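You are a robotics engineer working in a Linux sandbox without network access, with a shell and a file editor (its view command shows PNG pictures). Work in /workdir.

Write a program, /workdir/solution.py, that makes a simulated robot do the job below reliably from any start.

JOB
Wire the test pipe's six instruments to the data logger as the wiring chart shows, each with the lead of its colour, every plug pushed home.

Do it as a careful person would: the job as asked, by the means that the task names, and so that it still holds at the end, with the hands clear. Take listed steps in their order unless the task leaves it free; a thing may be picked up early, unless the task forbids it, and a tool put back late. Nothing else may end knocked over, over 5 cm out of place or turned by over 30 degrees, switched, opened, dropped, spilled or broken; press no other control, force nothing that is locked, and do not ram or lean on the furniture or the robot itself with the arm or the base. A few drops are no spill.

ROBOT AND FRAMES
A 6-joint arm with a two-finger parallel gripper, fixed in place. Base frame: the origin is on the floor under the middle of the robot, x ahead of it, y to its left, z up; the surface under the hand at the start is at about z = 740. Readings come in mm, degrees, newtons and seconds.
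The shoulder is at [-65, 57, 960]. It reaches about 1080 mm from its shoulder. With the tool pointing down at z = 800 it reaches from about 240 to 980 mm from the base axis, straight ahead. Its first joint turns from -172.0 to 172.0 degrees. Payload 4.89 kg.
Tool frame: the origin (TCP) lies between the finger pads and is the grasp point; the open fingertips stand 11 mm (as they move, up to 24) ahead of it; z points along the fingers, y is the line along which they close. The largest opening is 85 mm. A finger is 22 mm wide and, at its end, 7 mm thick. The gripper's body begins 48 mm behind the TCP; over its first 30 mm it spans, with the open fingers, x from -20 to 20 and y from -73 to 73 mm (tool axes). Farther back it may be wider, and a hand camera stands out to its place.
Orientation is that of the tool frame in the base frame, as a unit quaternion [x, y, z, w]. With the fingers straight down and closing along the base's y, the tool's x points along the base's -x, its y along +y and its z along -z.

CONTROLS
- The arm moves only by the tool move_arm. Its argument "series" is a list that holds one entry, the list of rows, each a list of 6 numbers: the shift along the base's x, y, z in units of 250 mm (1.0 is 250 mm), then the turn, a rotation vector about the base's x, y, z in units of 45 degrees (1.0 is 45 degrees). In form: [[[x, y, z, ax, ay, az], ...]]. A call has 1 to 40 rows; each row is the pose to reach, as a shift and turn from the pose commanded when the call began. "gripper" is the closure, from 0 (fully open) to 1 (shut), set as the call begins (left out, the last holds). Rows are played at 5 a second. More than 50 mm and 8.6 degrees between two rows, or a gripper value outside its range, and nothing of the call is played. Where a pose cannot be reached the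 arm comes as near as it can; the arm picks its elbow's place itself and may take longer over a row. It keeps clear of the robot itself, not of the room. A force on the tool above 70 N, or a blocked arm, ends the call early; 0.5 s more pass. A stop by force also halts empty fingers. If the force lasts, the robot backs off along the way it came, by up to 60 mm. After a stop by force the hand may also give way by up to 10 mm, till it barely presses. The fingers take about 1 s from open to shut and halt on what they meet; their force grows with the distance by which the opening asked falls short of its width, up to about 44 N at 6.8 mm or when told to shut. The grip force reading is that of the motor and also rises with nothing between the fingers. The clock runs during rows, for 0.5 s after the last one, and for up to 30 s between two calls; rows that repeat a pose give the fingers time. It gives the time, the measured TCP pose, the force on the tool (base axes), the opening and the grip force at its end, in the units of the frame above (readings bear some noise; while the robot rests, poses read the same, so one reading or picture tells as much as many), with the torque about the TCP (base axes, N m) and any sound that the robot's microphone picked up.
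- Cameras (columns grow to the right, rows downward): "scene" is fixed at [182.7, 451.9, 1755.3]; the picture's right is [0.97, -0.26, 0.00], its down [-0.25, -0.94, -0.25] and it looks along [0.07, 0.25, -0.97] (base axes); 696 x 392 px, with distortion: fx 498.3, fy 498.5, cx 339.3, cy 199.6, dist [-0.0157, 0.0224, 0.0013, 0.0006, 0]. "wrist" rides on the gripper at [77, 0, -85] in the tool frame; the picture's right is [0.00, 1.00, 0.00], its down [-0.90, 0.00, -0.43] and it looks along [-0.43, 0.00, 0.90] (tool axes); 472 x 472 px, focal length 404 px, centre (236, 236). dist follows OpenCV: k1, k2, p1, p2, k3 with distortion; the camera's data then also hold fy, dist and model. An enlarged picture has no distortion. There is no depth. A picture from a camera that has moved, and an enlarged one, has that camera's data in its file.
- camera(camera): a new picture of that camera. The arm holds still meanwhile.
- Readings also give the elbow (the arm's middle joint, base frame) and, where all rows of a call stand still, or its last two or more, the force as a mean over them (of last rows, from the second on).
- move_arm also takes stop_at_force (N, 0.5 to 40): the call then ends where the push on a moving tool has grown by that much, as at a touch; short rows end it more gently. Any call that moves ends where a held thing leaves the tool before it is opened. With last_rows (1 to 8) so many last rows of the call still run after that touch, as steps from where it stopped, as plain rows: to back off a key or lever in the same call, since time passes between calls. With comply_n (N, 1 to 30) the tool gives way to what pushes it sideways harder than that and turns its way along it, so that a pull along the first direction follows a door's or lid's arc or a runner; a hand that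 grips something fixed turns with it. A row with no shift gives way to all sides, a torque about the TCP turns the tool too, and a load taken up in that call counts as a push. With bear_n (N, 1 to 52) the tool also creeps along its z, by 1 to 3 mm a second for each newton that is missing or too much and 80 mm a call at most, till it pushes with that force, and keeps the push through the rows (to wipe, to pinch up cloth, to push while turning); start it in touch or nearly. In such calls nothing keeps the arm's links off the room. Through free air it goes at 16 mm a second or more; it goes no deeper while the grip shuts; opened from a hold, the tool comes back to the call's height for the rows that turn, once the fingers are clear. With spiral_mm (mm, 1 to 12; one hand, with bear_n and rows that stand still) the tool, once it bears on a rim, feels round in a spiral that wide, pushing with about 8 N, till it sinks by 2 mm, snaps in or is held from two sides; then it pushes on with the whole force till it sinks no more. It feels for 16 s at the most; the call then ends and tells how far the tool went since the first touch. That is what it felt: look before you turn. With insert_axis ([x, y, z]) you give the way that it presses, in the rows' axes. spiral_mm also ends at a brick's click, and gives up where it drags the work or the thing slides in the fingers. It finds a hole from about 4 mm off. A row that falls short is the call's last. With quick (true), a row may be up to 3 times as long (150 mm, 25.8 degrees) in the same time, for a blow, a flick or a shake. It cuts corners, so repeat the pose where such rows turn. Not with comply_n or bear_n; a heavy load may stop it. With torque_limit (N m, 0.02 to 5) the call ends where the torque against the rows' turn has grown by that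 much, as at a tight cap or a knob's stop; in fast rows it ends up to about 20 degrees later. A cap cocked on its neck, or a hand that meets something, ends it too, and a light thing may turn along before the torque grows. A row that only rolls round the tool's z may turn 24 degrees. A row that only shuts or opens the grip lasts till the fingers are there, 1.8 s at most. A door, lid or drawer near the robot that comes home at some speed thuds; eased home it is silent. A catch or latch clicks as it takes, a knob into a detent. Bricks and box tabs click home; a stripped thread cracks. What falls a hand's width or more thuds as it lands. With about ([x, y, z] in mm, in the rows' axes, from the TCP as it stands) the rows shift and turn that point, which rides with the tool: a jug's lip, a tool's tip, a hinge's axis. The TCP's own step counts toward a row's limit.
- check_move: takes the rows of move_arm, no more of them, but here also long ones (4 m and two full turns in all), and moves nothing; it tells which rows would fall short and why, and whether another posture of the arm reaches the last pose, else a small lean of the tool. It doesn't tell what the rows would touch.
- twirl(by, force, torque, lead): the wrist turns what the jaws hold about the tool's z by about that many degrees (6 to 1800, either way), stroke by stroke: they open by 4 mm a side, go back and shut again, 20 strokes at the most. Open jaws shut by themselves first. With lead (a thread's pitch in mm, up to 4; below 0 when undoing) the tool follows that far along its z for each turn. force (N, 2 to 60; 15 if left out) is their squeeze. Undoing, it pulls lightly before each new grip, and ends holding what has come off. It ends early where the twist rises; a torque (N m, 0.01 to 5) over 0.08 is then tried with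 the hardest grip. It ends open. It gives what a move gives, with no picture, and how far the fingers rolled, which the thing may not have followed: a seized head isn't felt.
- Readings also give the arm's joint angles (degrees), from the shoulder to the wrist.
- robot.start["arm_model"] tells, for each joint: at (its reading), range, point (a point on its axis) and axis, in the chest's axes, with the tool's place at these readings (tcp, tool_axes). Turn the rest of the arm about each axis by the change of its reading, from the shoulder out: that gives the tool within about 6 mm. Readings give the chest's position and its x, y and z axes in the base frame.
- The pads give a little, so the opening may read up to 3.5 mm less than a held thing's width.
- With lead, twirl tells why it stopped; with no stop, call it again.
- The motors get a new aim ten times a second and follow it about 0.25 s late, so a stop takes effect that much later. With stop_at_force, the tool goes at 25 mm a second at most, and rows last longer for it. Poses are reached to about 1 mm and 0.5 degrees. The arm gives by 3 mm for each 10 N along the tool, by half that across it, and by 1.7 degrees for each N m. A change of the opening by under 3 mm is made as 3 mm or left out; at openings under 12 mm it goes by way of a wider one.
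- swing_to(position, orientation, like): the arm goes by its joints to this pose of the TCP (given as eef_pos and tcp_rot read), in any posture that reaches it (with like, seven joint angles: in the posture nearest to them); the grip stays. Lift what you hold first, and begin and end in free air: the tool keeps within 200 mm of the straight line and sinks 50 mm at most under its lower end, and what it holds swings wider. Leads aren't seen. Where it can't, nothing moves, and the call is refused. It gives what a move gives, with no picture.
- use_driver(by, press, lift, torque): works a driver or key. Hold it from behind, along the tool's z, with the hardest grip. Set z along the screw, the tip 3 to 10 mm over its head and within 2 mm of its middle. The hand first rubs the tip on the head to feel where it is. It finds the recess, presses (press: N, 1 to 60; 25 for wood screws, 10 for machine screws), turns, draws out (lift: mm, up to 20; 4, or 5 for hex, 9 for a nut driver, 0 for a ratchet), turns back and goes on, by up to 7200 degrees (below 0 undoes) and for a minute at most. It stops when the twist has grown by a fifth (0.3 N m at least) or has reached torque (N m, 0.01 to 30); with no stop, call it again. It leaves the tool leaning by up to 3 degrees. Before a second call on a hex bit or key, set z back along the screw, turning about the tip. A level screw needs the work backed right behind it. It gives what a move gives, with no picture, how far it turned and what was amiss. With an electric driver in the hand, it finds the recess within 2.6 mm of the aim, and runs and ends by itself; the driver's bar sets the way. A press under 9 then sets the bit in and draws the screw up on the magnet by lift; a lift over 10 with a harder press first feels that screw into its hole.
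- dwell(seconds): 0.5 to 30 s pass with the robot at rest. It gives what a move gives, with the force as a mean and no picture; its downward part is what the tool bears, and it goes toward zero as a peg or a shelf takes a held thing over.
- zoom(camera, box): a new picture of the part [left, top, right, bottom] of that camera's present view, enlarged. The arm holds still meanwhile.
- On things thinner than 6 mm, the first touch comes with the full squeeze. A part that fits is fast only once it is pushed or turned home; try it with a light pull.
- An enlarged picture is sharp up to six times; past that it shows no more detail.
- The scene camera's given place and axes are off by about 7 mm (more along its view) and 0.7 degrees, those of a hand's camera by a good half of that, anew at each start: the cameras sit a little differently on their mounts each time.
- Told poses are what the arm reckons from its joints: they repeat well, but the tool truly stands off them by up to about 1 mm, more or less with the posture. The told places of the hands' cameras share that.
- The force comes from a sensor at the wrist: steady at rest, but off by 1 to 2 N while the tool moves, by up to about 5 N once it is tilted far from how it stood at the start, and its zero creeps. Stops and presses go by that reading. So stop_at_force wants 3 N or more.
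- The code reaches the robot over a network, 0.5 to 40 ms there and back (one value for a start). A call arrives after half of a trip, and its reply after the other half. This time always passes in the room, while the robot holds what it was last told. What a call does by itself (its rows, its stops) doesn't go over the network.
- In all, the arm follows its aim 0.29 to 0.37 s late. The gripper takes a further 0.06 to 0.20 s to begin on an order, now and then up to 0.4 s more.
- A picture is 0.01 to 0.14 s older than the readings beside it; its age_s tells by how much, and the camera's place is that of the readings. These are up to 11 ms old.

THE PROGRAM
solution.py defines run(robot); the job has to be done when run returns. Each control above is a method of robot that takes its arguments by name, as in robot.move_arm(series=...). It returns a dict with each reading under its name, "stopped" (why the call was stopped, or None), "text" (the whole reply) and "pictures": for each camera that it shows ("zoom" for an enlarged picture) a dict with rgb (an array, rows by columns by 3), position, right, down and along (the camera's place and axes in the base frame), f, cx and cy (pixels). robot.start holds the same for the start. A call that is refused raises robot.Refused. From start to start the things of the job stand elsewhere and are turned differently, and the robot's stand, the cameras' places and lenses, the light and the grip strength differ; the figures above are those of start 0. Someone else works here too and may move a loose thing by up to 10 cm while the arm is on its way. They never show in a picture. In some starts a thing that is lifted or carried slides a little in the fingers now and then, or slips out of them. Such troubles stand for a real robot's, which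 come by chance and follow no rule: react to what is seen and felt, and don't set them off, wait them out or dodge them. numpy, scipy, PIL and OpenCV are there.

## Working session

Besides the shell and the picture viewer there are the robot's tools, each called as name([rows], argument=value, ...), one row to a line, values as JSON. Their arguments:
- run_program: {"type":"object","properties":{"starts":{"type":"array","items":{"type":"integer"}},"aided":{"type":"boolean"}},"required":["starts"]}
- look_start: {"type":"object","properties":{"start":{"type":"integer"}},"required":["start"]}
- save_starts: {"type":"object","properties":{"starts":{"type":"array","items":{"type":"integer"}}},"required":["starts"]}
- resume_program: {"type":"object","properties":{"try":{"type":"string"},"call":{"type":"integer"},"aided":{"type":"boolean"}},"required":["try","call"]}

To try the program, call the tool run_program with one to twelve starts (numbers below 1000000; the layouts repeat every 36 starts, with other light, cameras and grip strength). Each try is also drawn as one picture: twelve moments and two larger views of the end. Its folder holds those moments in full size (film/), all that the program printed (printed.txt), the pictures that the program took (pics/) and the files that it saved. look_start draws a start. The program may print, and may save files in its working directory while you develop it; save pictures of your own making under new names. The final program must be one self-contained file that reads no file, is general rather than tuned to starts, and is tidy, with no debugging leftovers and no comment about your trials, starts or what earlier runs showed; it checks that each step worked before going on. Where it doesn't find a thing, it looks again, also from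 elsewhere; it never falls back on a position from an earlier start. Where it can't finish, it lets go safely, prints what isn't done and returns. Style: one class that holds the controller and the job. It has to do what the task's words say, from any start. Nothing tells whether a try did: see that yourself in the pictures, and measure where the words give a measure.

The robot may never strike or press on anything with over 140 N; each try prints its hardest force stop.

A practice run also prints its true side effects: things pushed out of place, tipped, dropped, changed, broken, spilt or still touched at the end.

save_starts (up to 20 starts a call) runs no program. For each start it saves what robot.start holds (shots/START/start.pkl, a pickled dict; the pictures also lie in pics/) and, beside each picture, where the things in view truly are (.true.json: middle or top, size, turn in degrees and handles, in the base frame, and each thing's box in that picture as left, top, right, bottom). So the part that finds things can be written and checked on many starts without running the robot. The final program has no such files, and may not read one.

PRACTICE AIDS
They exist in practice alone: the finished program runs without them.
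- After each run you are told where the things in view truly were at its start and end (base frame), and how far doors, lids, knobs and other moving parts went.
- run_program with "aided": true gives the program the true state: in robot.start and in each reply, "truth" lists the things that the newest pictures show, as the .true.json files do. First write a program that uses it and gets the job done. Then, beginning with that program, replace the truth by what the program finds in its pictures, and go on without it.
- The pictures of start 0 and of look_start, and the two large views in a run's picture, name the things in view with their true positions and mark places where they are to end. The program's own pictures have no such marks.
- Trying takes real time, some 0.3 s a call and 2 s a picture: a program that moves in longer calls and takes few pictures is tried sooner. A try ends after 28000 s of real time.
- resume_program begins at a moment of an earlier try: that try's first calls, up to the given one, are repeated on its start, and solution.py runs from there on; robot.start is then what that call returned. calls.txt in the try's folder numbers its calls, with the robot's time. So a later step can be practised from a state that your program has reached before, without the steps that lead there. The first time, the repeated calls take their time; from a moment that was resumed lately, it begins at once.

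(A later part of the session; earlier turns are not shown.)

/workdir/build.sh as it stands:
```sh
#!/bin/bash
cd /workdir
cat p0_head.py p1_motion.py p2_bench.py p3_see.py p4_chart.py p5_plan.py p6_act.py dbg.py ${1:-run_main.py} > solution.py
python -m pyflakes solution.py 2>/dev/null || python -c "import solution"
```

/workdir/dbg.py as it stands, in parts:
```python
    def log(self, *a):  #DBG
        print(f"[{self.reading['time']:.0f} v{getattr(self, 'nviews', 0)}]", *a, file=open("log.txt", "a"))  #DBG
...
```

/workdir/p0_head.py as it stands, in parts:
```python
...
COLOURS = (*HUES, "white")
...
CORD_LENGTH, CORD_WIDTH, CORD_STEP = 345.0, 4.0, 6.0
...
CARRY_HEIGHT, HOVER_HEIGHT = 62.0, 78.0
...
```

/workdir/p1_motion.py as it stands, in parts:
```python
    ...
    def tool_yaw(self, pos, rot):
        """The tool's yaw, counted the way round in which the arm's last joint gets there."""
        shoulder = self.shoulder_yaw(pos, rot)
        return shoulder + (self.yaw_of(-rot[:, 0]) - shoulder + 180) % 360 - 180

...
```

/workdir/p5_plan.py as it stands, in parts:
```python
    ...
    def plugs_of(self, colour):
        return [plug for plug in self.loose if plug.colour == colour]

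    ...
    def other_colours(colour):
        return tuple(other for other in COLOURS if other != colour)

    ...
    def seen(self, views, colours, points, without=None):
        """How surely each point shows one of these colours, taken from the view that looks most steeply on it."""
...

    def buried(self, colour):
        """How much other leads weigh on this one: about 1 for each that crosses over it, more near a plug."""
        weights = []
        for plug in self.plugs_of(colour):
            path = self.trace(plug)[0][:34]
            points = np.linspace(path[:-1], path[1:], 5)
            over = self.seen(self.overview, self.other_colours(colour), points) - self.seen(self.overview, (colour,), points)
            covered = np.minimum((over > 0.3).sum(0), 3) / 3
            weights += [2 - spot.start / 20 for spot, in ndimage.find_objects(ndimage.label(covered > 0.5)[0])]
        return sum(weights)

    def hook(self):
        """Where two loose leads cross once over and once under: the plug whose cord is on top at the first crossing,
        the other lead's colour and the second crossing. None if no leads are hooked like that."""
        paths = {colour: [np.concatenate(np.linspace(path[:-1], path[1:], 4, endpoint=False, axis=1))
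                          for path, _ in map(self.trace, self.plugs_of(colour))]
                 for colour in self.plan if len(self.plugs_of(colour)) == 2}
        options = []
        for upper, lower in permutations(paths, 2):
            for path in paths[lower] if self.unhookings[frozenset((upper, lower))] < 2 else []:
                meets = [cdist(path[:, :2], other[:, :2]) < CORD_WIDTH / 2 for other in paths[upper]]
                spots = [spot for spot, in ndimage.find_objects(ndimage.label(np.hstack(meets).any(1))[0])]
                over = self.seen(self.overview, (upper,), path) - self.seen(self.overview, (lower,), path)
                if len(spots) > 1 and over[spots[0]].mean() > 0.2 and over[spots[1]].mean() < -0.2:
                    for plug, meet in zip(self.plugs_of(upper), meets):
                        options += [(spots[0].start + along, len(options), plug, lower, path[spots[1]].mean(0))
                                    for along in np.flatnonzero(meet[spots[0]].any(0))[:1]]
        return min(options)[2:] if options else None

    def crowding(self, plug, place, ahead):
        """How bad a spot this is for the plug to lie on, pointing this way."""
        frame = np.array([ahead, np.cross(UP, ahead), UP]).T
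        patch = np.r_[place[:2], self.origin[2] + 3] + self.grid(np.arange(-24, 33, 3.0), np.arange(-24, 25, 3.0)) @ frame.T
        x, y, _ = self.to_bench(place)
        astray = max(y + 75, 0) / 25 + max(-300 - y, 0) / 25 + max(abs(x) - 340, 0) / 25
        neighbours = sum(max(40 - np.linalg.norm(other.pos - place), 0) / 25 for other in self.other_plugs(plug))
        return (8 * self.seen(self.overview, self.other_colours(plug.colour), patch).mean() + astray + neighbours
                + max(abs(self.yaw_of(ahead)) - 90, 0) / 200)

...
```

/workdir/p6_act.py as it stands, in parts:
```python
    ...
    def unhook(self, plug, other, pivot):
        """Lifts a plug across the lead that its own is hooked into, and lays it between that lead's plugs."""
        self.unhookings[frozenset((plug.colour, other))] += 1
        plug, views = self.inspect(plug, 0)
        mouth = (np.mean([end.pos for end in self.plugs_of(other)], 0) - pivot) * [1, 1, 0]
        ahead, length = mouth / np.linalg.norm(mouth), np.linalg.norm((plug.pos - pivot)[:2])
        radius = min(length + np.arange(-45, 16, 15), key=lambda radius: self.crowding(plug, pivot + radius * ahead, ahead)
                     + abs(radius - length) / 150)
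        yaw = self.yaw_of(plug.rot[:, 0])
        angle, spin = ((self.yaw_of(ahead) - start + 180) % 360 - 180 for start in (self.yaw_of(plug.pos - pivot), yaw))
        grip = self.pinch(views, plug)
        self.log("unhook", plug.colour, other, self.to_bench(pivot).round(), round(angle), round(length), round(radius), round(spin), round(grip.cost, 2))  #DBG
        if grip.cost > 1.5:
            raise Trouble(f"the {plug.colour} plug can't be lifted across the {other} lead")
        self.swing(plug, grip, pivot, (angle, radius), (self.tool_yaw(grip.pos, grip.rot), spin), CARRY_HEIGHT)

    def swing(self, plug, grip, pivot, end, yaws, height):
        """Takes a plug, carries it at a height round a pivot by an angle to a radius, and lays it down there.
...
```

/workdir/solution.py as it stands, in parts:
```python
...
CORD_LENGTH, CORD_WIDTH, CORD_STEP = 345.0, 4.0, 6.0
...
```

View /workdir/tmp/a.png

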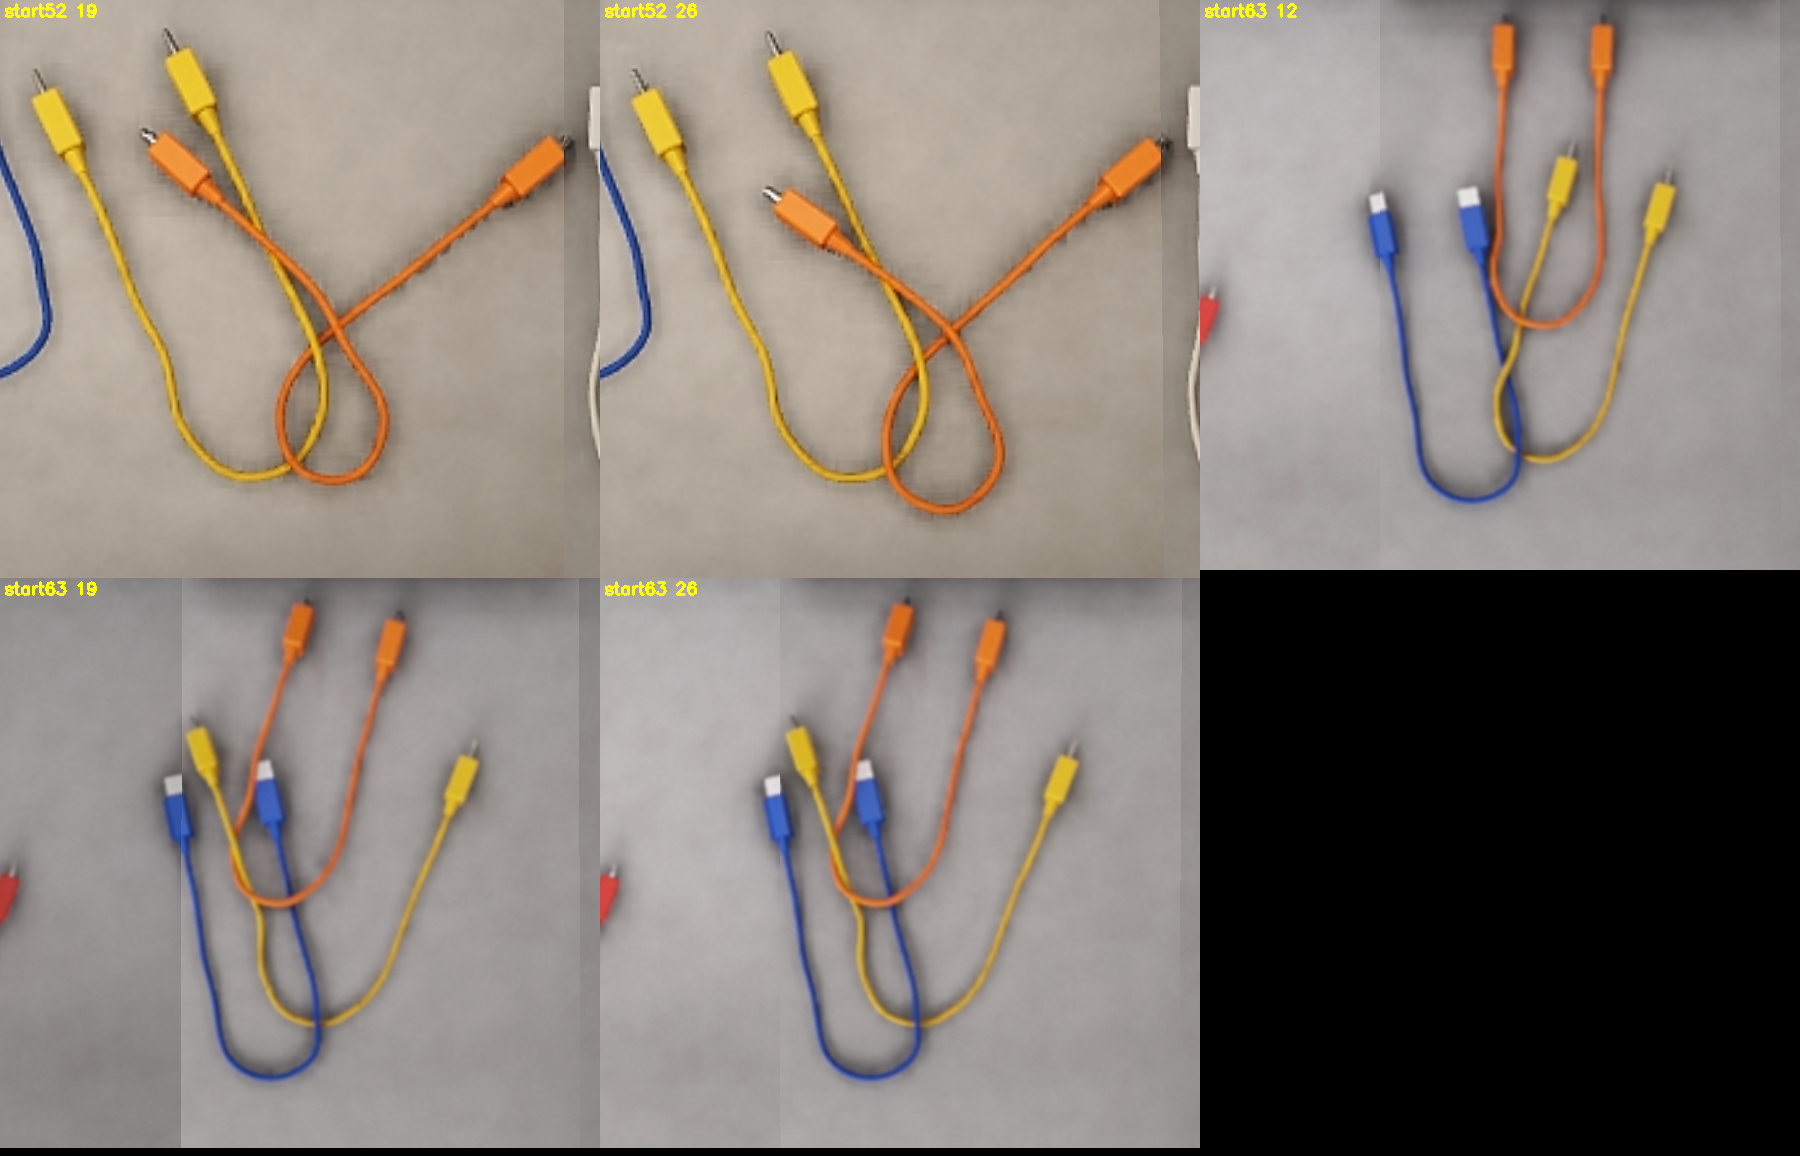

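```bash
cd /workdir && python - <<'EOF'
import re
s=open('p5_plan.py').read()
old=s[s.index("    def hook(self):"):s.index("    def crowding(self")]
new='''    def hook(self):
        """Where two loose leads cross once over and once under: the plug that can be lifted across to part them,
        the other lead's colour and the crossing that stays. None if there is no such plug."""
        paths = {colour: [np.concatenate(np.linspace(path[:-1], path[1:], 4, endpoint=False, axis=1))
                          for path, _ in map(self.trace, self.plugs_of(colour))]
                 for colour in self.plan if len(self.plugs_of(colour)) == 2}
        options = []
        for upper, lower in permutations(paths, 2):
            for path in paths[lower] if self.unhookings[frozenset((upper, lower))] < 2 else []:
                meets = [cdist(path[:, :2], other[:, :2]) < CORD_WIDTH / 2 for other in paths[upper]]
                spots = [spot for spot, in ndimage.find_objects(ndimage.label(np.hstack(meets).any(1))[0])]
                over = self.seen(self.overview, (upper,), path) - self.seen(self.overview, (lower,), path)
                if len(spots) < 2 or over[spots[0]].mean() < 0.2 or over[spots[1]].mean() > -0.2:
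                    continue
                for plug, cord, meet in zip(self.plugs_of(upper), paths[upper], meets):
                    for along in np.flatnonzero(meet[spots[0]].any(0))[:1]:
                        third = tuple(colour for colour in COLOURS if colour not in (upper, lower))
                        if (self.on_top(third, upper, cord[:along + 1]) > 0.3).sum() < 2:
                            options.append((spots[0].start + along, len(options), plug, lower, path[spots[1]].mean(0)))
        return min(options)[2:] if options else None

'''
s=s.replace(old,new)
s=s.replace('''                over = self.seen(self.overview, (upper,), path) - self.seen(self.overview, (lower,), path)
''','''                over = self.on_top((upper,), lower, path)
''')
s=s.replace('''            points = np.linspace(path[:-1], path[1:], 5)
            over = self.seen(self.overview, self.other_colours(colour), points) - self.seen(self.overview, (colour,), points)
''','''            over = self.on_top(self.other_colours(colour), colour, np.linspace(path[:-1], path[1:], 5))
''')
s=s.replace('''    def buried(self, colour):''','''    def on_top(self, others, colour, points):
        """At points of a lead: from 1 where one of the others is seen on top to -1 where the lead itself is."""
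        return self.seen(self.overview, others, points) - self.seen(self.overview, (colour,), points)

    def buried(self, colour):''')
open('p5_plan.py','w').write(s)
s=open('p6_act.py').read()
s=s.replace('''        self.swing(plug, grip, pivot, (angle, radius), (self.tool_yaw(grip.pos, grip.rot), spin), CARRY_HEIGHT)
''','''        self.swing(plug, grip, pivot, (angle, radius), (self.tool_yaw(grip.pos, grip.rot), spin), CARRY_HEIGHT)
        self.unhookings[frozenset((plug.colour, other))] += 1
''')
open('p6_act.py','w').write(s)
EOF
./build.sh; cat t_hook2.py; cat t_lead.py
```

```text
import os,re,sys,glob
from util import *
import solution as S
for d in sorted(glob.glob('runs/031_*')+glob.glob('runs/024_*')+glob.glob('runs/020_*')+glob.glob('runs/015_*')):
    if not os.path.exists(d+'/views/012.pkl'): continue
    m=re.search(r'v(\d+)\] (places|options)',open(d+'/log.txt').read())
    n=int(m[1]); n=12 if n in (12,16) else 16 if n==20 else n
    vs=[view(d,j) for j in (n-2,n-1,n)]; w=wiring(vs[-1]); w.overview=vs; w.seated={}
    if 'state' not in vs[-1]: w.balance(vs[1])
    w.loose=[p for c in w.plan for p in w.loose_plugs(vs,c)]
    h=w.hook(); k=int(d.split('start')[1])
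    if h or k%36 in (6,16,19,20,26,27,30): print(d[5:],k%36,len(w.loose),h and (h[0].colour,w.to_bench(h[0].pos)[:2].round(),h[1],w.to_bench(h[2])[:2].round()))
import sys,time
from util import *
import solution as S
def at(run,n):
    vs=[view('runs/'+run,k) for k in (n-2,n-1,n)]; w=wiring(vs[-1]); w.overview=vs
    w.loose=[p for c in w.plan for p in w.loose_plugs(vs,c)]; return w
if __name__=='__main__':
  for a in sys.argv[1:]:
    run,n=a.split(':'); t=time.time(); w=at(run,int(n)); t1=time.time(); print(run,w.lead_in_the_way(), [(p.colour[0],len(w.trace(p)[0]),round(w.trace(p)[1],1)) for p in w.loose], round(t1-t,1),round(time.time()-t1,1))
```

```bash
cd /workdir && time python t_hook2.py
```

```text
015_start16 16 12 ('orange', array([ 53., -93.]), 'yellow', array([  22., -204.]))
015_start19 19 12 ('blue', array([-146.,  -75.]), 'yellow', array([-114., -225.]))
015_start20 20 12 ('yellow', array([ -29., -118.]), 'orange', array([   6., -257.]))
015_start27 27 12 ('green', array([308., -48.]), 'white', array([ 297., -228.]))
020_start26 26 12 ('yellow', array([ -66., -112.]), 'blue', array([-145., -260.]))
020_start30 30 12 ('orange', array([  97., -125.]), 'white', array([ 107., -294.]))
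024_start27 27 12 ('green', array([308., -49.]), 'white', array([ 296., -229.]))
024_start56 20 12 ('yellow', array([ -30., -118.]), 'orange', array([   5., -258.]))
031_start27 27 12 ('green', array([308., -49.]), 'white', array([ 298., -229.]))
031_start42 6 12 ('orange', array([ 40., -55.]), 'yellow', array([  37., -230.]))
031_start52 16 12 ('orange', array([ 55., -93.]), 'yellow', array([  24., -205.]))
031_start55 19 12 ('blue', array([-147.,  -74.]), 'yellow', array([-116., -225.]))
031_start62 26 12 ('yellow', array([ -68., -110.]), 'blue', array([-146., -258.]))
031_start63 27 12 ('blue', array([ -71., -161.]), 'yellow', array([ -52., -249.]))
031_start66 30 12 ('orange', array([  95., -126.]), 'white', array([ 105., -294.]))
real	1m31.541s
user	1m29.667s
sys	0m0.635s
```

```bash
cd /workdir && python - <<'EOF'
s=open('p5_plan.py').read()
old=s[s.index("                for plug, cord, meet in zip(self.plugs_of(upper)"):s.index("        return min(options)[2:] if options else None")]
new='''                for plug, cord, meet in zip(self.plugs_of(upper), paths[upper], meets):
                    for along in np.flatnonzero(meet[spots[0]].any(0)[:len(cord) // 2])[:1]:
                        self.log("hook?", upper, lower, along, len(cord), (self.on_top(self.other_colours(upper), upper, cord[:along]) > 0.3).sum())  #DBG
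                        if (self.on_top(self.other_colours(upper), upper, cord[:along]) > 0.3).sum() < 2:
                            options.append((spots[0].start + along, len(options), plug, lower, path[spots[1]].mean(0)))
'''
s=s.replace(old,new.replace("[:len(cord) // 2]","[:140]"))
open('p5_plan.py','w').write(s)
EOF
./build.sh; cat util.py | head -40; sed -i 's/^    h=w.hook()/    w.log=lambda *a: print("    ",*a)\n    h=w.hook()/' t_hook2.py; sed -i "s/^    if not os.path.exists(d+'\/views\/012.pkl'): continue/    if not os.path.exists(d+'\/views\/012.pkl') or int(d.split('start')[1])%36 not in (6,16,19,20,26,27,30): continue/" t_hook2.py; python t_hook2.py
```

```text
import json, numpy as np, cv2
def cam(f):
    d=json.load(open(f.replace('.png','.json')))
    for k in ('position','right','down','along'): d[k]=np.array(d[k],float)
    d['rgb']=cv2.imread(f)[:,:,::-1].copy()
    return d
def ray(c,u,v):
    x=(u-c['cx'])/c['f']; y=(v-c['cy'])/c.get('fy',c['f'])
    if 'dist' in c:
        p=cv2.undistortPoints(np.array([[[x,y]]],float),np.eye(3),np.array(c['dist'],float))[0,0]; x,y=p
    return c['along']+x*c['right']+y*c['down']
def onz(c,u,v,z):
    r=ray(c,u,v); return c['position']+r*(z-c['position'][2])/r[2]
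def proj(c,P):
    d=np.asarray(P,float)-c['position']; z=d@c['along']
    return np.stack([c['cx']+c['f']*(d@c['right'])/z,c['cy']+c.get('fy',c['f'])*(d@c['down'])/z],-1)
def tri(obs):
    A=np.zeros((3,3));b=np.zeros(3)
    for c,u,v in obs:
        r=ray(c,u,v); r/=np.linalg.norm(r); M=np.eye(3)-np.outer(r,r); A+=M;b+=M@c['position']
    return np.linalg.solve(A,b)
def projd(c,P):
    d=np.asarray(P,float)-c['position']; z=d@c['along']
    x=(d@c['right'])/z; y=(d@c['down'])/z
    if 'dist' in c:
        k1,k2,p1,p2,k3=c['dist']; r2=x*x+y*y; g=1+k1*r2+k2*r2**2+k3*r2**3
        x,y=x*g+2*p1*x*y+p2*(r2+2*x*x),y*g+p1*(r2+2*y*y)+2*p2*x*y
    return np.stack([c['cx']+c['f']*x,c['cy']+c.get('fy',c['f'])*y],-1)
def rect(c,O,A,B,ar,br,s,grid=None):
    a=np.arange(ar[0],ar[1],s); b=np.arange(br[1],br[0],-s)
    P=O+a[None,:,None]*A+b[:,None,None]*B
    uv=projd(c,P).astype(np.float32)
    im=cv2.remap(np.ascontiguousarray(c['rgb'][:,:,::-1]),uv[...,0],uv[...,1],cv2.INTER_CUBIC)
    if grid:
        for x in range(int(np.ceil(ar[0]/grid)*grid),int(ar[1]),grid):
            k=int((x-ar[0])/s); im[::4,k]=(0,255,0); cv2.putText(im,str(x),(k+2,10),0,0.35,(0,255,255),1)
        for y in range(int(np.ceil(br[0]/grid)*grid),int(br[1]),grid):
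            k=min(int((br[1]-y)/s),len(im)-1); im[k,::4]=(0,255,0); cv2.putText(im,str(y),(0,k-2),0,0.35,(0,255,255),1)
    return im
import pickle, glob
     hook? orange yellow 70 112 0
015_start16 16 12 ('orange', array([ 53., -93.]), 'yellow', array([  22., -204.]))
     hook? yellow blue 106 244 0
     hook? blue yellow 47 244 0
015_start19 19 12 ('blue', array([-146.,  -75.]), 'yellow', array([-114., -225.]))
     hook? yellow orange 53 244 0
     hook? orange yellow 126 244 0
     hook? orange yellow 133 244 4
015_start20 20 12 ('yellow', array([ -29., -118.]), 'orange', array([   6., -257.]))
     hook? yellow blue 84 244 4
     hook? blue yellow 96 244 4
     hook? green white 53 244 0
     hook? white green 130 244 2
     hook? white green 130 244 0
015_start27 27 12 ('green', array([308., -48.]), 'white', array([ 297., -228.]))
     hook? yellow blue 50 244 0
     hook? blue yellow 98 244 0
020_start26 26 12 ('yellow', array([ -66., -112.]), 'blue', array([-145., -260.]))
     hook? orange white 49 244 0
     hook? white orange 103 244 0
020_start30 30 12 ('orange', array([  97., -125.]), 'white', array([ 107., -294.]))
     hook? yellow blue 83 244 3
     hook? blue yellow 96 244 5
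     hook? green white 52 244 0
     hook? white green 130 244 2
     hook? white green 129 244 0
024_start27 27 12 ('green', array([308., -49.]), 'white', array([ 296., -229.]))
     hook? yellow orange 53 244 0
     hook? orange yellow 125 244 0
     hook? orange yellow 133 244 3
024_start56 20 12 ('yellow', array([ -30., -118.]), 'orange', array([   5., -258.]))
     hook? yellow blue 83 244 4
     hook? blue yellow 96 244 5
     hook? green white 54 244 0
     hook? white green 129 244 3
     hook? white green 129 244 0
031_start27 27 12 ('green', array([308., -49.]), 'white', array([ 298., -229.]))
     hook? yellow orange 69 244 7
     hook? orange yellow 100 244 0
031_start42 6 12 ('orange', array([ 40., -55.]), 'yellow', array([  37., -230.]))
     hook? orange yellow 70 116 0
031_start52 16 12 ('orange', array([ 55., -93.]), 'yellow', array([  24., -205.]))
     hook? yellow blue 106 244 0
     hook? blue yellow 47 244 0
031_start55 19 12 ('blue', array([-147.,  -74.]), 'yellow', array([-116., -225.]))
     hook? yellow blue 51 244 0
     hook? blue yellow 99 244 0
031_start62 26 12 ('yellow', array([ -68., -110.]), 'blue', array([-146., -258.]))
     hook? yellow blue 83 244 4
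     hook? blue yellow 96 244 4
     hook? white green 129 244 2
     hook? white green 130 244 0
031_start63 27 12 ('white', array([210., -79.]), 'green', array([ 288., -130.]))
     hook? orange white 50 244 0
     hook? white orange 103 244 0
031_start66 30 12 ('orange', array([  95., -126.]), 'white', array([ 105., -294.]))
```

```bash
cd /workdir && python - <<'EOF'
s=open('p5_plan.py').read()
s=s.replace('''                        self.log("hook?", upper, lower, along, len(cord), (self.on_top(self.other_colours(upper), upper, cord[:along]) > 0.3).sum())  #DBG
''','')
s=s.replace("[:140])[:1]:","[:half])[:1]:")
s=s.replace('''        options = []
        for upper, lower in permutations(paths, 2):''','''        options, half = [], int(CORD_LENGTH / 2 / (CORD_STEP / 4))
        for upper, lower in permutations(paths, 2):''')
open('p5_plan.py','w').write(s)
EOF
./build.sh; cp solution.py old/solution_v5.py; for f in p*.py; do cp $f old/${f%.py}_v5.py; done; tail -3 solution.py
```

```text
def run(robot):
    Wiring(robot).work()
```

run_program(starts=[52,88,63,99,42,91,50,56,62,66,61,38])

```text
start 52: the program ran to its end; ended at 1103 s after 676 calls; force stops 0; side effects: none; picture: runs/034_start52/film.png
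truly, at the start (base frame, mm): red lead middle [140.0, 740.0, 743.0]; red plug middle [120.0, 849.0, 746.0], turned -6.0 degrees; red plug middle [184.0, 842.0, 746.0], turned -6.0 degrees; yellow lead middle [286.0, 541.0, 744.0]; yellow plug middle [299.0, 657.0, 746.0], turned -19.0 degrees; yellow plug middle [353.0, 627.0, 746.0], turned -19.0 degrees; blue lead middle [230.0, 660.0, 743.0]; blue plug middle [253.0, 770.0, 746.0], turned -29.0 degrees; blue plug middle [310.0, 740.0, 746.0], turned -29.0 degrees; green lead middle [509.0, 317.0, 743.0]; green plug middle [602.0, 381.0, 746.0], turned -72.0 degrees; green plug middle [622.0, 320.0, 746.0], turned -72.0 degrees; orange lead middle [323.0, 511.0, 764.0]; orange plug middle [409.0, 562.0, 750.0], turned -149.0 degrees; orange plug middle [435.0, 503.0, 746.0], turned 105.0 degrees; white lead middle [418.0, 385.0, 743.0]
truly, at the end (base frame, mm): red lead middle [224.0, 739.0, 763.0]; red plug middle [227.0, 877.0, 790.0], turned -45.0 degrees; red plug middle [357.0, 725.0, 776.0], turned -45.0 degrees; yellow lead middle [260.0, 705.0, 771.0]; yellow plug middle [271.0, 836.0, 789.0], turned 135.0 degrees; yellow plug middle [387.0, 699.0, 776.0], turned -45.0 degrees; blue lead middle [307.0, 652.0, 775.0]; blue plug middle [313.0, 794.0, 789.0], turned -45.0 degrees; blue plug middle [444.0, 642.0, 776.0], turned -45.0 degrees; green lead middle [427.0, 535.0, 764.0]; green plug middle [415.0, 670.0, 776.0], turned -45.0 degrees; green plug middle [568.0, 539.0, 789.0], turned -45.0 degrees; orange lead middle [485.0, 499.0, 767.0]; orange plug middle [471.0, 612.0, 776.0], turned 136.0 degrees; orange plug middle [608.0, 496.0, 789.0], turned 133.0 degrees; white lead middle [510.0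, 450.0, 769.0]
all six instruments are wired

start 88: the program ran to its end; ended at 1162 s after 714 calls; force stops 0; side effects: none; picture: runs/034_start88/film.png
truly, at the start (base frame, mm): red lead middle [140.0, 740.0, 743.0]; red plug middle [120.0, 849.0, 746.0], turned -6.0 degrees; red plug middle [184.0, 842.0, 746.0], turned -6.0 degrees; yellow lead middle [286.0, 541.0, 744.0]; yellow plug middle [299.0, 657.0, 746.0], turned -19.0 degrees; yellow plug middle [353.0, 627.0, 746.0], turned -19.0 degrees; blue lead middle [230.0, 660.0, 743.0]; blue plug middle [253.0, 770.0, 746.0], turned -29.0 degrees; blue plug middle [310.0, 740.0, 746.0], turned -29.0 degrees; green lead middle [509.0, 317.0, 743.0]; green plug middle [602.0, 381.0, 746.0], turned -72.0 degrees; green plug middle [622.0, 320.0, 746.0], turned -72.0 degrees; orange lead middle [323.0, 511.0, 764.0]; orange plug middle [409.0, 562.0, 750.0], turned -149.0 degrees; orange plug middle [435.0, 503.0, 746.0], turned 105.0 degrees; white lead middle [418.0, 385.0, 743.0]
truly, at the end (base frame, mm): red lead middle [224.0, 739.0, 763.0]; red plug middle [227.0, 877.0, 789.0], turned -45.0 degrees; red plug middle [358.0, 725.0, 776.0], turned -45.0 degrees; yellow lead middle [258.0, 700.0, 764.0]; yellow plug middle [271.0, 836.0, 789.0], turned -45.0 degrees; yellow plug middle [388.0, 698.0, 776.0], turned -45.0 degrees; blue lead middle [309.0, 654.0, 762.0]; blue plug middle [313.0, 794.0, 789.0], turned -45.0 degrees; blue plug middle [444.0, 642.0, 776.0], turned -45.0 degrees; green lead middle [429.0, 535.0, 762.0]; green plug middle [415.0, 670.0, 776.0], turned -45.0 degrees; green plug middle [567.0, 539.0, 789.0], turned -45.0 degrees; orange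 lead middle [485.0, 496.0, 778.0]; orange plug middle [471.0, 612.0, 776.0], turned 135.0 degrees; orange plug middle [608.0, 495.0, 789.0], turned 134.0 degrees; white lead middle [512.0, 450.0, 762.0]
setback: the fingers met something on the way down
all six instruments are wired

start 63: the program ran to its end; ended at 1242 s after 809 calls; force stops 0; side effects: none; picture: runs/034_start63/film.png
truly, at the start (base frame, mm): red lead middle [425.0, 526.0, 743.0]; red plug middle [536.0, 518.0, 746.0], turned -111.0 degrees; red plug middle [513.0, 458.0, 746.0], turned -111.0 degrees; yellow lead middle [492.0, 223.0, 744.0]; yellow plug middle [605.0, 224.0, 746.0], turned -106.0 degrees; yellow plug middle [587.0, 162.0, 746.0], turned -107.0 degrees; blue lead middle [466.0, 293.0, 744.0]; blue plug middle [570.0, 341.0, 746.0], turned -78.0 degrees; blue plug middle [574.0, 282.0, 746.0], turned -79.0 degrees; green lead middle [570.0, -103.0, 744.0]; green plug middle [684.0, -98.0, 747.0], turned -105.0 degrees; green plug middle [667.0, -160.0, 746.0], turned -105.0 degrees; orange lead middle [581.0, 234.0, 744.0]; orange plug middle [687.0, 263.0, 746.0], turned -92.0 degrees; orange plug middle [687.0, 199.0, 746.0], turned -92.0 degrees; white lead middle [566.0, -58.0, 744.0]
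truly, at the end (base frame, mm): red lead middle [631.0, 415.0, 762.0]; red plug middle [731.0, 510.0, 789.0], turned -90.0 degrees; red plug middle [716.0, 310.0, 776.0], turned -91.0 degrees; yellow lead middle [628.0, 365.0, 764.0]; yellow plug middle [733.0, 450.0, 789.0], turned -90.0 degrees; yellow plug middle [718.0, 270.0, 776.0], turned -90.0 degrees; blue lead middle [630.0, 292.0, 763.0]; blue plug middle [732.0, 390.0, 789.0], turned -89.0 degrees; blue plug middle [717.0, 190.0, 776.0], turned -90.0 degrees; green lead middle [631.0, 127.0, 762.0]; green plug middle [718.0, 230.0, 776.0], turned -90.0 degrees; green plug middle [733.0, 30.0, 789.0], turned -90.0 degrees; orange lead middle [642.0, 62.0, 778.0]; orange plug middle [716.0, 150.0, 776.0], turned 90.0 degrees; orange plug middle [731.0, -30.0, 789.0], turned 90.0 degrees; white lead middle [631.0, 6.0, 762.0]
setback: the fingers met something on the way down
all six instruments are wired

start 99: the program ran to its end; ended at 1257 s after 783 calls; force stops 0; side effects: none; picture: runs/034_start99/film.png
truly, at the start (base frame, mm): red lead middle [425.0, 526.0, 743.0]; red plug middle [536.0, 518.0, 746.0], turned -111.0 degrees; red plug middle [513.0, 459.0, 746.0], turned -111.0 degrees; yellow lead middle [492.0, 224.0, 744.0]; yellow plug middle [604.0, 224.0, 746.0], turned -106.0 degrees; yellow plug middle [587.0, 162.0, 746.0], turned -107.0 degrees; blue lead middle [466.0, 293.0, 744.0]; blue plug middle [570.0, 342.0, 746.0], turned -78.0 degrees; blue plug middle [573.0, 282.0, 746.0], turned -79.0 degrees; green lead middle [570.0, -103.0, 744.0]; green plug middle [684.0, -98.0, 747.0], turned -105.0 degrees; green plug middle [667.0, -160.0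, 746.0], turned -105.0 degrees; orange lead middle [581.0, 234.0, 744.0]; orange plug middle [687.0, 263.0, 746.0], turned -92.0 degrees; orange plug middle [687.0, 200.0, 746.0], turned -92.0 degrees; white lead middle [566.0, -58.0, 744.0]
truly, at the end (base frame, mm): red lead middle [631.0, 414.0, 762.0]; red plug middle [731.0, 510.0, 789.0], turned -90.0 degrees; red plug middle [716.0, 310.0, 776.0], turned -90.0 degrees; yellow lead middle [627.0, 365.0, 764.0]; yellow plug middle [733.0, 450.0, 789.0], turned -90.0 degrees; yellow plug middle [718.0, 270.0, 776.0], turned -90.0 degrees; blue lead middle [631.0, 294.0, 763.0]; blue plug middle [732.0, 390.0, 789.0], turned -90.0 degrees; blue plug middle [717.0, 190.0, 776.0], turned -90.0 degrees; green lead middle [631.0, 127.0, 761.0]; green plug middle [717.0, 230.0, 776.0], turned -90.0 degrees; green plug middle [732.0, 30.0, 789.0], turned -90.0 degrees; orange lead middle [645.0, 64.0, 776.0]; orange plug middle [716.0, 150.0, 776.0], turned 90.0 degrees; orange plug middle [731.0, -30.0, 789.0], turned 90.0 degrees; white lead middle [631.0, 7.0, 762.0]
all six instruments are wired

start 42: the program ran to its end; ended at 1283 s after 814 calls; force stops 0; side effects: none; picture: runs/034_start42/film.png
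truly, at the start (base frame, mm): red lead middle [531.0, 629.0, 743.0]; red plug middle [641.0, 647.0, 746.0], turned -97.0 degrees; red plug middle [633.0, 584.0, 746.0], turned -97.0 degrees; yellow lead middle [497.0, 315.0, 745.0]; yellow plug middle [595.0, 386.0, 746.0], turned -69.0 degrees; yellow plug middle [595.0, 327.0, 746.0], turned -57.0 degrees; blue lead middle [538.0, 469.0, 743.0]; blue plug middle [644.0, 509.0, 746.0], turned -86.0 degrees; blue plug middle [648.0, 445.0, 746.0], turned -86.0 degrees; green lead middle [601.0, 1.0, 743.0]; green plug middle [711.0, -21.0, 746.0], turned -118.0 degrees; green plug middle [682.0, -78.0, 746.0], turned -118.0 degrees; orange lead middle [568.0, 249.0, 744.0]; orange plug middle [677.0, 269.0, 746.0], turned -94.0 degrees; orange plug middle [671.0, 206.0, 746.0], turned -97.0 degrees; white lead middle [480.0, 112.0, 743.0]
truly, at the end (base frame, mm): red lead middle [631.0, 514.0, 763.0]; red plug middle [731.0, 610.0, 789.0], turned -90.0 degrees; red plug middle [716.0, 410.0, 776.0], turned -90.0 degrees; yellow lead middle [627.0, 463.0, 762.0]; yellow plug middle [733.0, 550.0, 789.0], turned -90.0 degrees; yellow plug middle [718.0, 370.0, 775.0], turned -90.0 degrees; blue lead middle [630.0, 394.0, 765.0]; blue plug middle [733.0, 490.0, 789.0], turned -90.0 degrees; blue plug middle [718.0, 290.0, 776.0], turned -90.0 degrees; green lead middle [630.0, 226.0, 763.0]; green plug middle [717.0, 330.0, 776.0], turned -90.0 degrees; orange lead middle [628.0, 156.0, 763.0]; orange plug middle [716.0, 250.0, 776.0], turned -89.0 degrees; orange plug middle [731.0, 70.0, 789.0], turned -90.0 degrees; white lead middle [630.0, 104.0, 767.0]; white plug middle [718.0, 210.0, 776.0], turned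 -90.0 degrees
setback: the orange cord is not where it was seen
setback: the green plug sits badly in the fingers
setback: the white plug does not go into port 6
all six instruments are wired

start 91: the program ran to its end; ended at 1080 s after 674 calls; force stops 0; side effects: none; picture: runs/034_start91/film.png
truly, at the start (base frame, mm): red lead middle [54.0, 789.0, 743.0]; red plug middle [97.0, 892.0, 746.0], turned -40.0 degrees; red plug middle [147.0, 851.0, 746.0], turned -40.0 degrees; yellow lead middle [210.0, 661.0, 744.0]; yellow plug middle [307.0, 723.0, 746.0], turned -72.0 degrees; yellow plug middle [320.0, 659.0, 746.0], turned -73.0 degrees; blue lead middle [163.0, 679.0, 744.0]; blue plug middle [196.0, 787.0, 746.0], turned -34.0 degrees; blue plug middle [248.0, 752.0, 747.0], turned -36.0 degrees; green lead middle [560.0, 298.0, 743.0]; green plug middle [561.0, 411.0, 746.0], turned -17.0 degrees; green plug middle [623.0, 392.0, 746.0], turned -17.0 degrees; orange lead middle [392.0, 485.0, 744.0]; orange plug middle [382.0, 592.0, 746.0], turned -11.0 degrees; orange plug middle [445.0, 586.0, 747.0], turned -16.0 degrees; white lead middle [430.0, 489.0, 743.0]
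truly, at the end (base frame, mm): red lead middle [188.0, 774.0, 763.0]; red plug middle [191.0, 913.0, 789.0], turned -45.0 degrees; red plug middle [322.0, 761.0, 776.0], turned -45.0 degrees; yellow lead middle [221.0, 737.0, 762.0]; yellow plug middle [235.0, 872.0, 789.0], turned -45.0 degrees; yellow plug middle [352.0, 734.0, 775.0], turned -45.0 degrees; blue lead middle [274.0, 688.0, 766.0]; blue plug middle [277.0, 829.0, 789.0], turned -45.0 degrees; blue plug middle [408.0, 677.0, 776.0], turned -45.0 degrees; green lead middle [392.0, 571.0, 762.0]; green plug middle [380.0, 705.0, 776.0], turned -45.0 degrees; green plug middle [532.0, 574.0, 789.0], turned -45.0 degrees; orange lead middle [440.0, 518.0, 764.0]; orange plug middle [435.0, 647.0, 776.0], turned -45.0 degrees; orange plug middle [573.0, 531.0, 789.0], turned -45.0 degrees; white lead middle [476.0, 486.0, 763.0]
all six instruments are wired

start 50: the program ran to its end; ended at 1018 s after 630 calls; force stops 0; side effects: none; picture: runs/034_start50/film.png
truly, at the start (base frame, mm): red lead middle [25.0, 856.0, 743.0]; red plug middle [107.0, 931.0, 746.0], turned -64.0 degrees; red plug middle [134.0, 873.0, 746.0], turned -64.0 degrees; yellow lead middle [190.0, 656.0, 743.0]; yellow plug middle [275.0, 731.0, 746.0], turned -65.0 degrees; yellow plug middle [302.0, 673.0, 746.0], turned -65.0 degrees; blue lead middle [85.0, 697.0, 743.0]; blue plug middle [173.0, 767.0, 746.0], turned -68.0 degrees; blue plug middle [197.0, 708.0, 746.0], turned -68.0 degrees; green lead middle [494.0, 392.0, 743.0]; green plug middle [591.0, 450.0, 746.0], turned -76.0 degrees; green plug middle [607.0, 388.0, 746.0], turned -76.0 degrees; orange lead middle [305.0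, 519.0, 743.0]; orange plug middle [380.0, 601.0, 746.0], turned -59.0 degrees; orange plug middle [413.0, 546.0, 746.0], turned -59.0 degrees; white lead middle [371.0, 419.0, 743.0]
truly, at the end (base frame, mm): red lead middle [188.0, 775.0, 764.0]; red plug middle [191.0, 912.0, 790.0], turned -45.0 degrees; red plug middle [322.0, 761.0, 776.0], turned -45.0 degrees; yellow lead middle [222.0, 736.0, 764.0]; yellow plug middle [235.0, 872.0, 789.0], turned -45.0 degrees; yellow plug middle [352.0, 734.0, 776.0], turned -45.0 degrees; blue lead middle [274.0, 690.0, 762.0]; blue plug middle [277.0, 829.0, 789.0], turned -45.0 degrees; blue plug middle [408.0, 677.0, 776.0], turned -45.0 degrees; green lead middle [391.0, 572.0, 762.0]; green plug middle [380.0, 705.0, 776.0], turned -45.0 degrees; green plug middle [532.0, 575.0, 789.0], turned -45.0 degrees; orange lead middle [440.0, 518.0, 764.0]; orange plug middle [435.0, 647.0, 776.0], turned -45.0 degrees; orange plug middle [573.0, 531.0, 789.0], turned -45.0 degrees; white lead middle [476.0, 486.0, 763.0]
all six instruments are wired

start 56: the program ran to its end; ended at 1061 s after 672 calls; force stops 0; side effects: none; picture: runs/034_start56/film.png
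truly, at the start (base frame, mm): red lead middle [74.0, 821.0, 743.0]; red plug middle [111.0, 925.0, 746.0], turned -36.0 degrees; red plug middle [163.0, 887.0, 746.0], turned -36.0 degrees; yellow lead middle [183.0, 601.0, 744.0]; yellow plug middle [217.0, 710.0, 746.0], turned -31.0 degrees; yellow plug middle [265.0, 675.0, 747.0], turned -29.0 degrees; blue lead middle [64.0, 751.0, 744.0]; blue plug middle [155.0, 817.0, 747.0], turned -72.0 degrees; blue plug middle [177.0, 756.0, 746.0], turned -70.0 degrees; green lead middle [490.0, 359.0, 743.0]; green plug middle [502.0, 471.0, 746.0], turned -22.0 degrees; green plug middle [561.0, 447.0, 746.0], turned -22.0 degrees; orange lead middle [254.0, 581.0, 744.0]; orange plug middle [340.0, 650.0, 746.0], turned -67.0 degrees; orange plug middle [364.0, 592.0, 746.0], turned -68.0 degrees; white lead middle [325.0, 488.0, 743.0]
truly, at the end (base frame, mm): red lead middle [153.0, 809.0, 764.0]; red plug middle [156.0, 948.0, 789.0], turned -45.0 degrees; red plug middle [287.0, 796.0, 776.0], turned -45.0 degrees; yellow lead middle [186.0, 772.0, 764.0]; yellow plug middle [200.0, 907.0, 789.0], turned -45.0 degrees; yellow plug middle [317.0, 769.0, 776.0], turned -45.0 degrees; blue lead middle [238.0, 725.0, 762.0]; blue plug middle [242.0, 864.0, 789.0], turned -45.0 degrees; blue plug middle [373.0, 713.0, 776.0], turned -45.0 degrees; green lead middle [357.0, 607.0, 761.0]; green plug middle [345.0, 741.0, 776.0], turned -45.0 degrees; green plug middle [497.0, 610.0, 789.0], turned -45.0 degrees; orange lead middle [405.0, 553.0, 763.0]; orange plug middle [400.0, 683.0, 776.0], turned -45.0 degrees; orange plug middle [538.0, 566.0, 789.0], turned -45.0 degrees; white lead middle [441.0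, 521.0, 763.0]
all six instruments are wired

start 62: the program ran to its end; ended at 1038 s after 645 calls; force stops 0; side effects: none; picture: runs/034_start62/film.png
truly, at the start (base frame, mm): red lead middle [53.0, 688.0, 743.0]; red plug middle [127.0, 772.0, 746.0], turned -58.0 degrees; red plug middle [161.0, 717.0, 746.0], turned -58.0 degrees; yellow lead middle [217.0, 575.0, 744.0]; yellow plug middle [315.0, 634.0, 747.0], turned -74.0 degrees; yellow plug middle [330.0, 572.0, 746.0], turned -76.0 degrees; blue lead middle [203.0, 617.0, 744.0]; blue plug middle [226.0, 719.0, 746.0], turned -36.0 degrees; blue plug middle [291.0, 699.0, 746.0], turned -33.0 degrees; green lead middle [486.0, 336.0, 743.0]; green plug middle [570.0, 412.0, 746.0], turned -59.0 degrees; green plug middle [597.0, 355.0, 746.0], turned -66.0 degrees; orange lead middle [372.0, 460.0, 743.0]; orange plug middle [406.0, 565.0, 746.0], turned -35.0 degrees; orange plug middle [459.0, 529.0, 746.0], turned -35.0 degrees; white lead middle [381.0, 360.0, 743.0]
truly, at the end (base frame, mm): red lead middle [224.0, 739.0, 763.0]; red plug middle [227.0, 877.0, 789.0], turned -45.0 degrees; red plug middle [358.0, 725.0, 776.0], turned -45.0 degrees; yellow lead middle [257.0, 701.0, 764.0]; yellow plug middle [271.0, 836.0, 789.0], turned -45.0 degrees; yellow plug middle [387.0, 699.0, 776.0], turned -45.0 degrees; blue lead middle [309.0, 654.0, 763.0]; blue plug middle [313.0, 794.0, 789.0], turned -45.0 degrees; blue plug middle [443.0, 642.0, 775.0], turned -45.0 degrees; green lead middle [427.0, 536.0, 761.0]; green plug middle [416.0, 670.0, 776.0], turned -45.0 degrees; green plug middle [567.0, 539.0, 789.0], turned -45.0 degrees; orange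 lead middle [475.0, 483.0, 764.0]; orange plug middle [471.0, 612.0, 776.0], turned -45.0 degrees; orange plug middle [609.0, 495.0, 789.0], turned -45.0 degrees; white lead middle [512.0, 451.0, 764.0]
all six instruments are wired

start 66: the program ran to its end; ended at 1097 s after 676 calls; force stops 0; side effects: none; picture: runs/034_start66/film.png
truly, at the start (base frame, mm): red lead middle [111.0, 741.0, 744.0]; red plug middle [121.0, 847.0, 746.0], turned -20.0 degrees; red plug middle [180.0, 832.0, 746.0], turned -26.0 degrees; yellow lead middle [278.0, 646.0, 743.0]; yellow plug middle [360.0, 724.0, 746.0], turned -63.0 degrees; yellow plug middle [389.0, 666.0, 746.0], turned -63.0 degrees; blue lead middle [172.0, 695.0, 743.0]; blue plug middle [249.0, 777.0, 746.0], turned -59.0 degrees; blue plug middle [281.0, 721.0, 746.0], turned -60.0 degrees; green lead middle [614.0, 332.0, 743.0]; green plug middle [622.0, 444.0, 746.0], turned -21.0 degrees; green plug middle [682.0, 422.0, 746.0], turned -21.0 degrees; orange lead middle [367.0, 477.0, 744.0]; orange plug middle [408.0, 581.0, 746.0], turned -35.0 degrees; orange plug middle [454.0, 543.0, 747.0], turned -36.0 degrees; white lead middle [395.0, 451.0, 744.0]
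truly, at the end (base frame, mm): red lead middle [259.0, 773.0, 767.0]; red plug middle [262.0, 913.0, 789.0], turned -45.0 degrees; red plug middle [393.0, 761.0, 776.0], turned -45.0 degrees; yellow lead middle [293.0, 737.0, 762.0]; yellow plug middle [306.0, 872.0, 789.0], turned -45.0 degrees; yellow plug middle [423.0, 734.0, 776.0], turned -45.0 degrees; blue lead middle [344.0, 689.0, 765.0]; blue plug middle [348.0, 829.0, 789.0], turned -45.0 degrees; blue plug middle [479.0, 677.0, 776.0], turned -45.0 degrees; green lead middle [463.0, 571.0, 761.0]; green plug middle [451.0, 705.0, 776.0], turned -45.0 degrees; green plug middle [603.0, 575.0, 789.0], turned -45.0 degrees; orange lead middle [511.0, 518.0, 764.0]; orange plug middle [506.0, 648.0, 776.0], turned -45.0 degrees; orange plug middle [644.0, 531.0, 789.0], turned -45.0 degrees; white lead middle [551.0, 485.0, 765.0]
all six instruments are wired

start 61: the program ran to its end; ended at 1088 s after 684 calls; force stops 0; side effects: none; picture: runs/034_start61/film.png
truly, at the start (base frame, mm): red lead middle [596.0, 555.0, 743.0]; red plug middle [698.0, 598.0, 746.0], turned -84.0 degrees; red plug middle [705.0, 534.0, 746.0], turned -84.0 degrees; yellow lead middle [517.0, 299.0, 743.0]; yellow plug middle [624.0, 336.0, 746.0], turned -87.0 degrees; yellow plug middle [627.0, 272.0, 746.0], turned -87.0 degrees; blue lead middle [549.0, 408.0, 743.0]; blue plug middle [655.0, 445.0, 746.0], turned -88.0 degrees; blue plug middle [658.0, 381.0, 746.0], turned -88.0 degrees; green lead middle [605.0, -100.0, 743.0]; green plug middle [680.0, -16.0, 746.0], turned -58.0 degrees; green plug middle [714.0, -70.0, 746.0], turned -58.0 degrees; orange lead middle [500.0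, 183.0, 743.0]; orange plug middle [603.0, 230.0, 746.0], turned -79.0 degrees; orange plug middle [605.0, 171.0, 746.0], turned -79.0 degrees; white lead middle [469.0, 65.0, 762.0]
truly, at the end (base frame, mm): red lead middle [631.0, 464.0, 763.0]; red plug middle [730.0, 560.0, 789.0], turned -90.0 degrees; red plug middle [716.0, 360.0, 776.0], turned -90.0 degrees; yellow lead middle [628.0, 415.0, 762.0]; yellow plug middle [733.0, 500.0, 789.0], turned -90.0 degrees; yellow plug middle [718.0, 320.0, 776.0], turned -90.0 degrees; blue lead middle [630.0, 343.0, 767.0]; blue plug middle [732.0, 440.0, 789.0], turned -90.0 degrees; blue plug middle [717.0, 241.0, 776.0], turned -90.0 degrees; green lead middle [630.0, 177.0, 764.0]; green plug middle [717.0, 280.0, 776.0], turned -90.0 degrees; green plug middle [732.0, 80.0, 789.0], turned -90.0 degrees; orange lead middle [628.0, 105.0, 762.0]; orange plug middle [716.0, 200.0, 776.0], turned -90.0 degrees; orange plug middle [731.0, 20.0, 789.0], turned -90.0 degrees; white lead middle [631.0, 56.0, 763.0]
setback: the white cord is not where it was seen
setback: the fingers met something on the way down
setback: the fingers met something on the way down
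all six instruments are wired

start 38: the program ran to its end; ended at 1134 s after 706 calls; force stops 0; side effects: none; picture: runs/034_start38/film.png
truly, at the start (base frame, mm): red lead middle [128.0, 681.0, 743.0]; red plug middle [196.0, 770.0, 746.0], turned -54.0 degrees; red plug middle [233.0, 718.0, 746.0], turned -54.0 degrees; yellow lead middle [317.0, 596.0, 743.0]; yellow plug middle [372.0, 695.0, 746.0], turned -45.0 degrees; yellow plug middle [417.0, 650.0, 746.0], turned -45.0 degrees; blue lead middle [246.0, 689.0, 744.0]; blue plug middle [298.0, 787.0, 746.0], turned -44.0 degrees; blue plug middle [344.0, 743.0, 746.0], turned -44.0 degrees; green lead middle [645.0, 318.0, 743.0]; green plug middle [645.0, 431.0, 746.0], turned -17.0 degrees; green plug middle [706.0, 413.0, 746.0], turned -17.0 degrees; orange lead middle [398.0, 483.0, 743.0]; orange plug middle [429.0, 590.0, 746.0], turned -33.0 degrees; orange plug middle [483.0, 556.0, 747.0], turned -36.0 degrees; white lead middle [443.0, 476.0, 744.0]
truly, at the end (base frame, mm): red lead middle [260.0, 773.0, 764.0]; red plug middle [262.0, 913.0, 789.0], turned -45.0 degrees; red plug middle [393.0, 761.0, 776.0], turned -45.0 degrees; yellow lead middle [292.0, 736.0, 765.0]; yellow plug middle [306.0, 872.0, 789.0], turned -45.0 degrees; yellow plug middle [423.0, 734.0, 776.0], turned -45.0 degrees; blue lead middle [344.0, 690.0, 762.0]; blue plug middle [348.0, 829.0, 789.0], turned -45.0 degrees; blue plug middle [479.0, 677.0, 776.0], turned -45.0 degrees; green lead middle [463.0, 571.0, 761.0]; green plug middle [451.0, 705.0, 776.0], turned -45.0 degrees; green plug middle [603.0, 575.0, 789.0], turned -45.0 degrees; orange lead middle [511.0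, 518.0, 762.0]; orange plug middle [506.0, 647.0, 776.0], turned -43.0 degrees; orange plug middle [644.0, 531.0, 789.0], turned -46.0 degrees; white lead middle [547.0, 486.0, 765.0]
setback: the green plug sits badly in the fingers
all six instruments are wired
```

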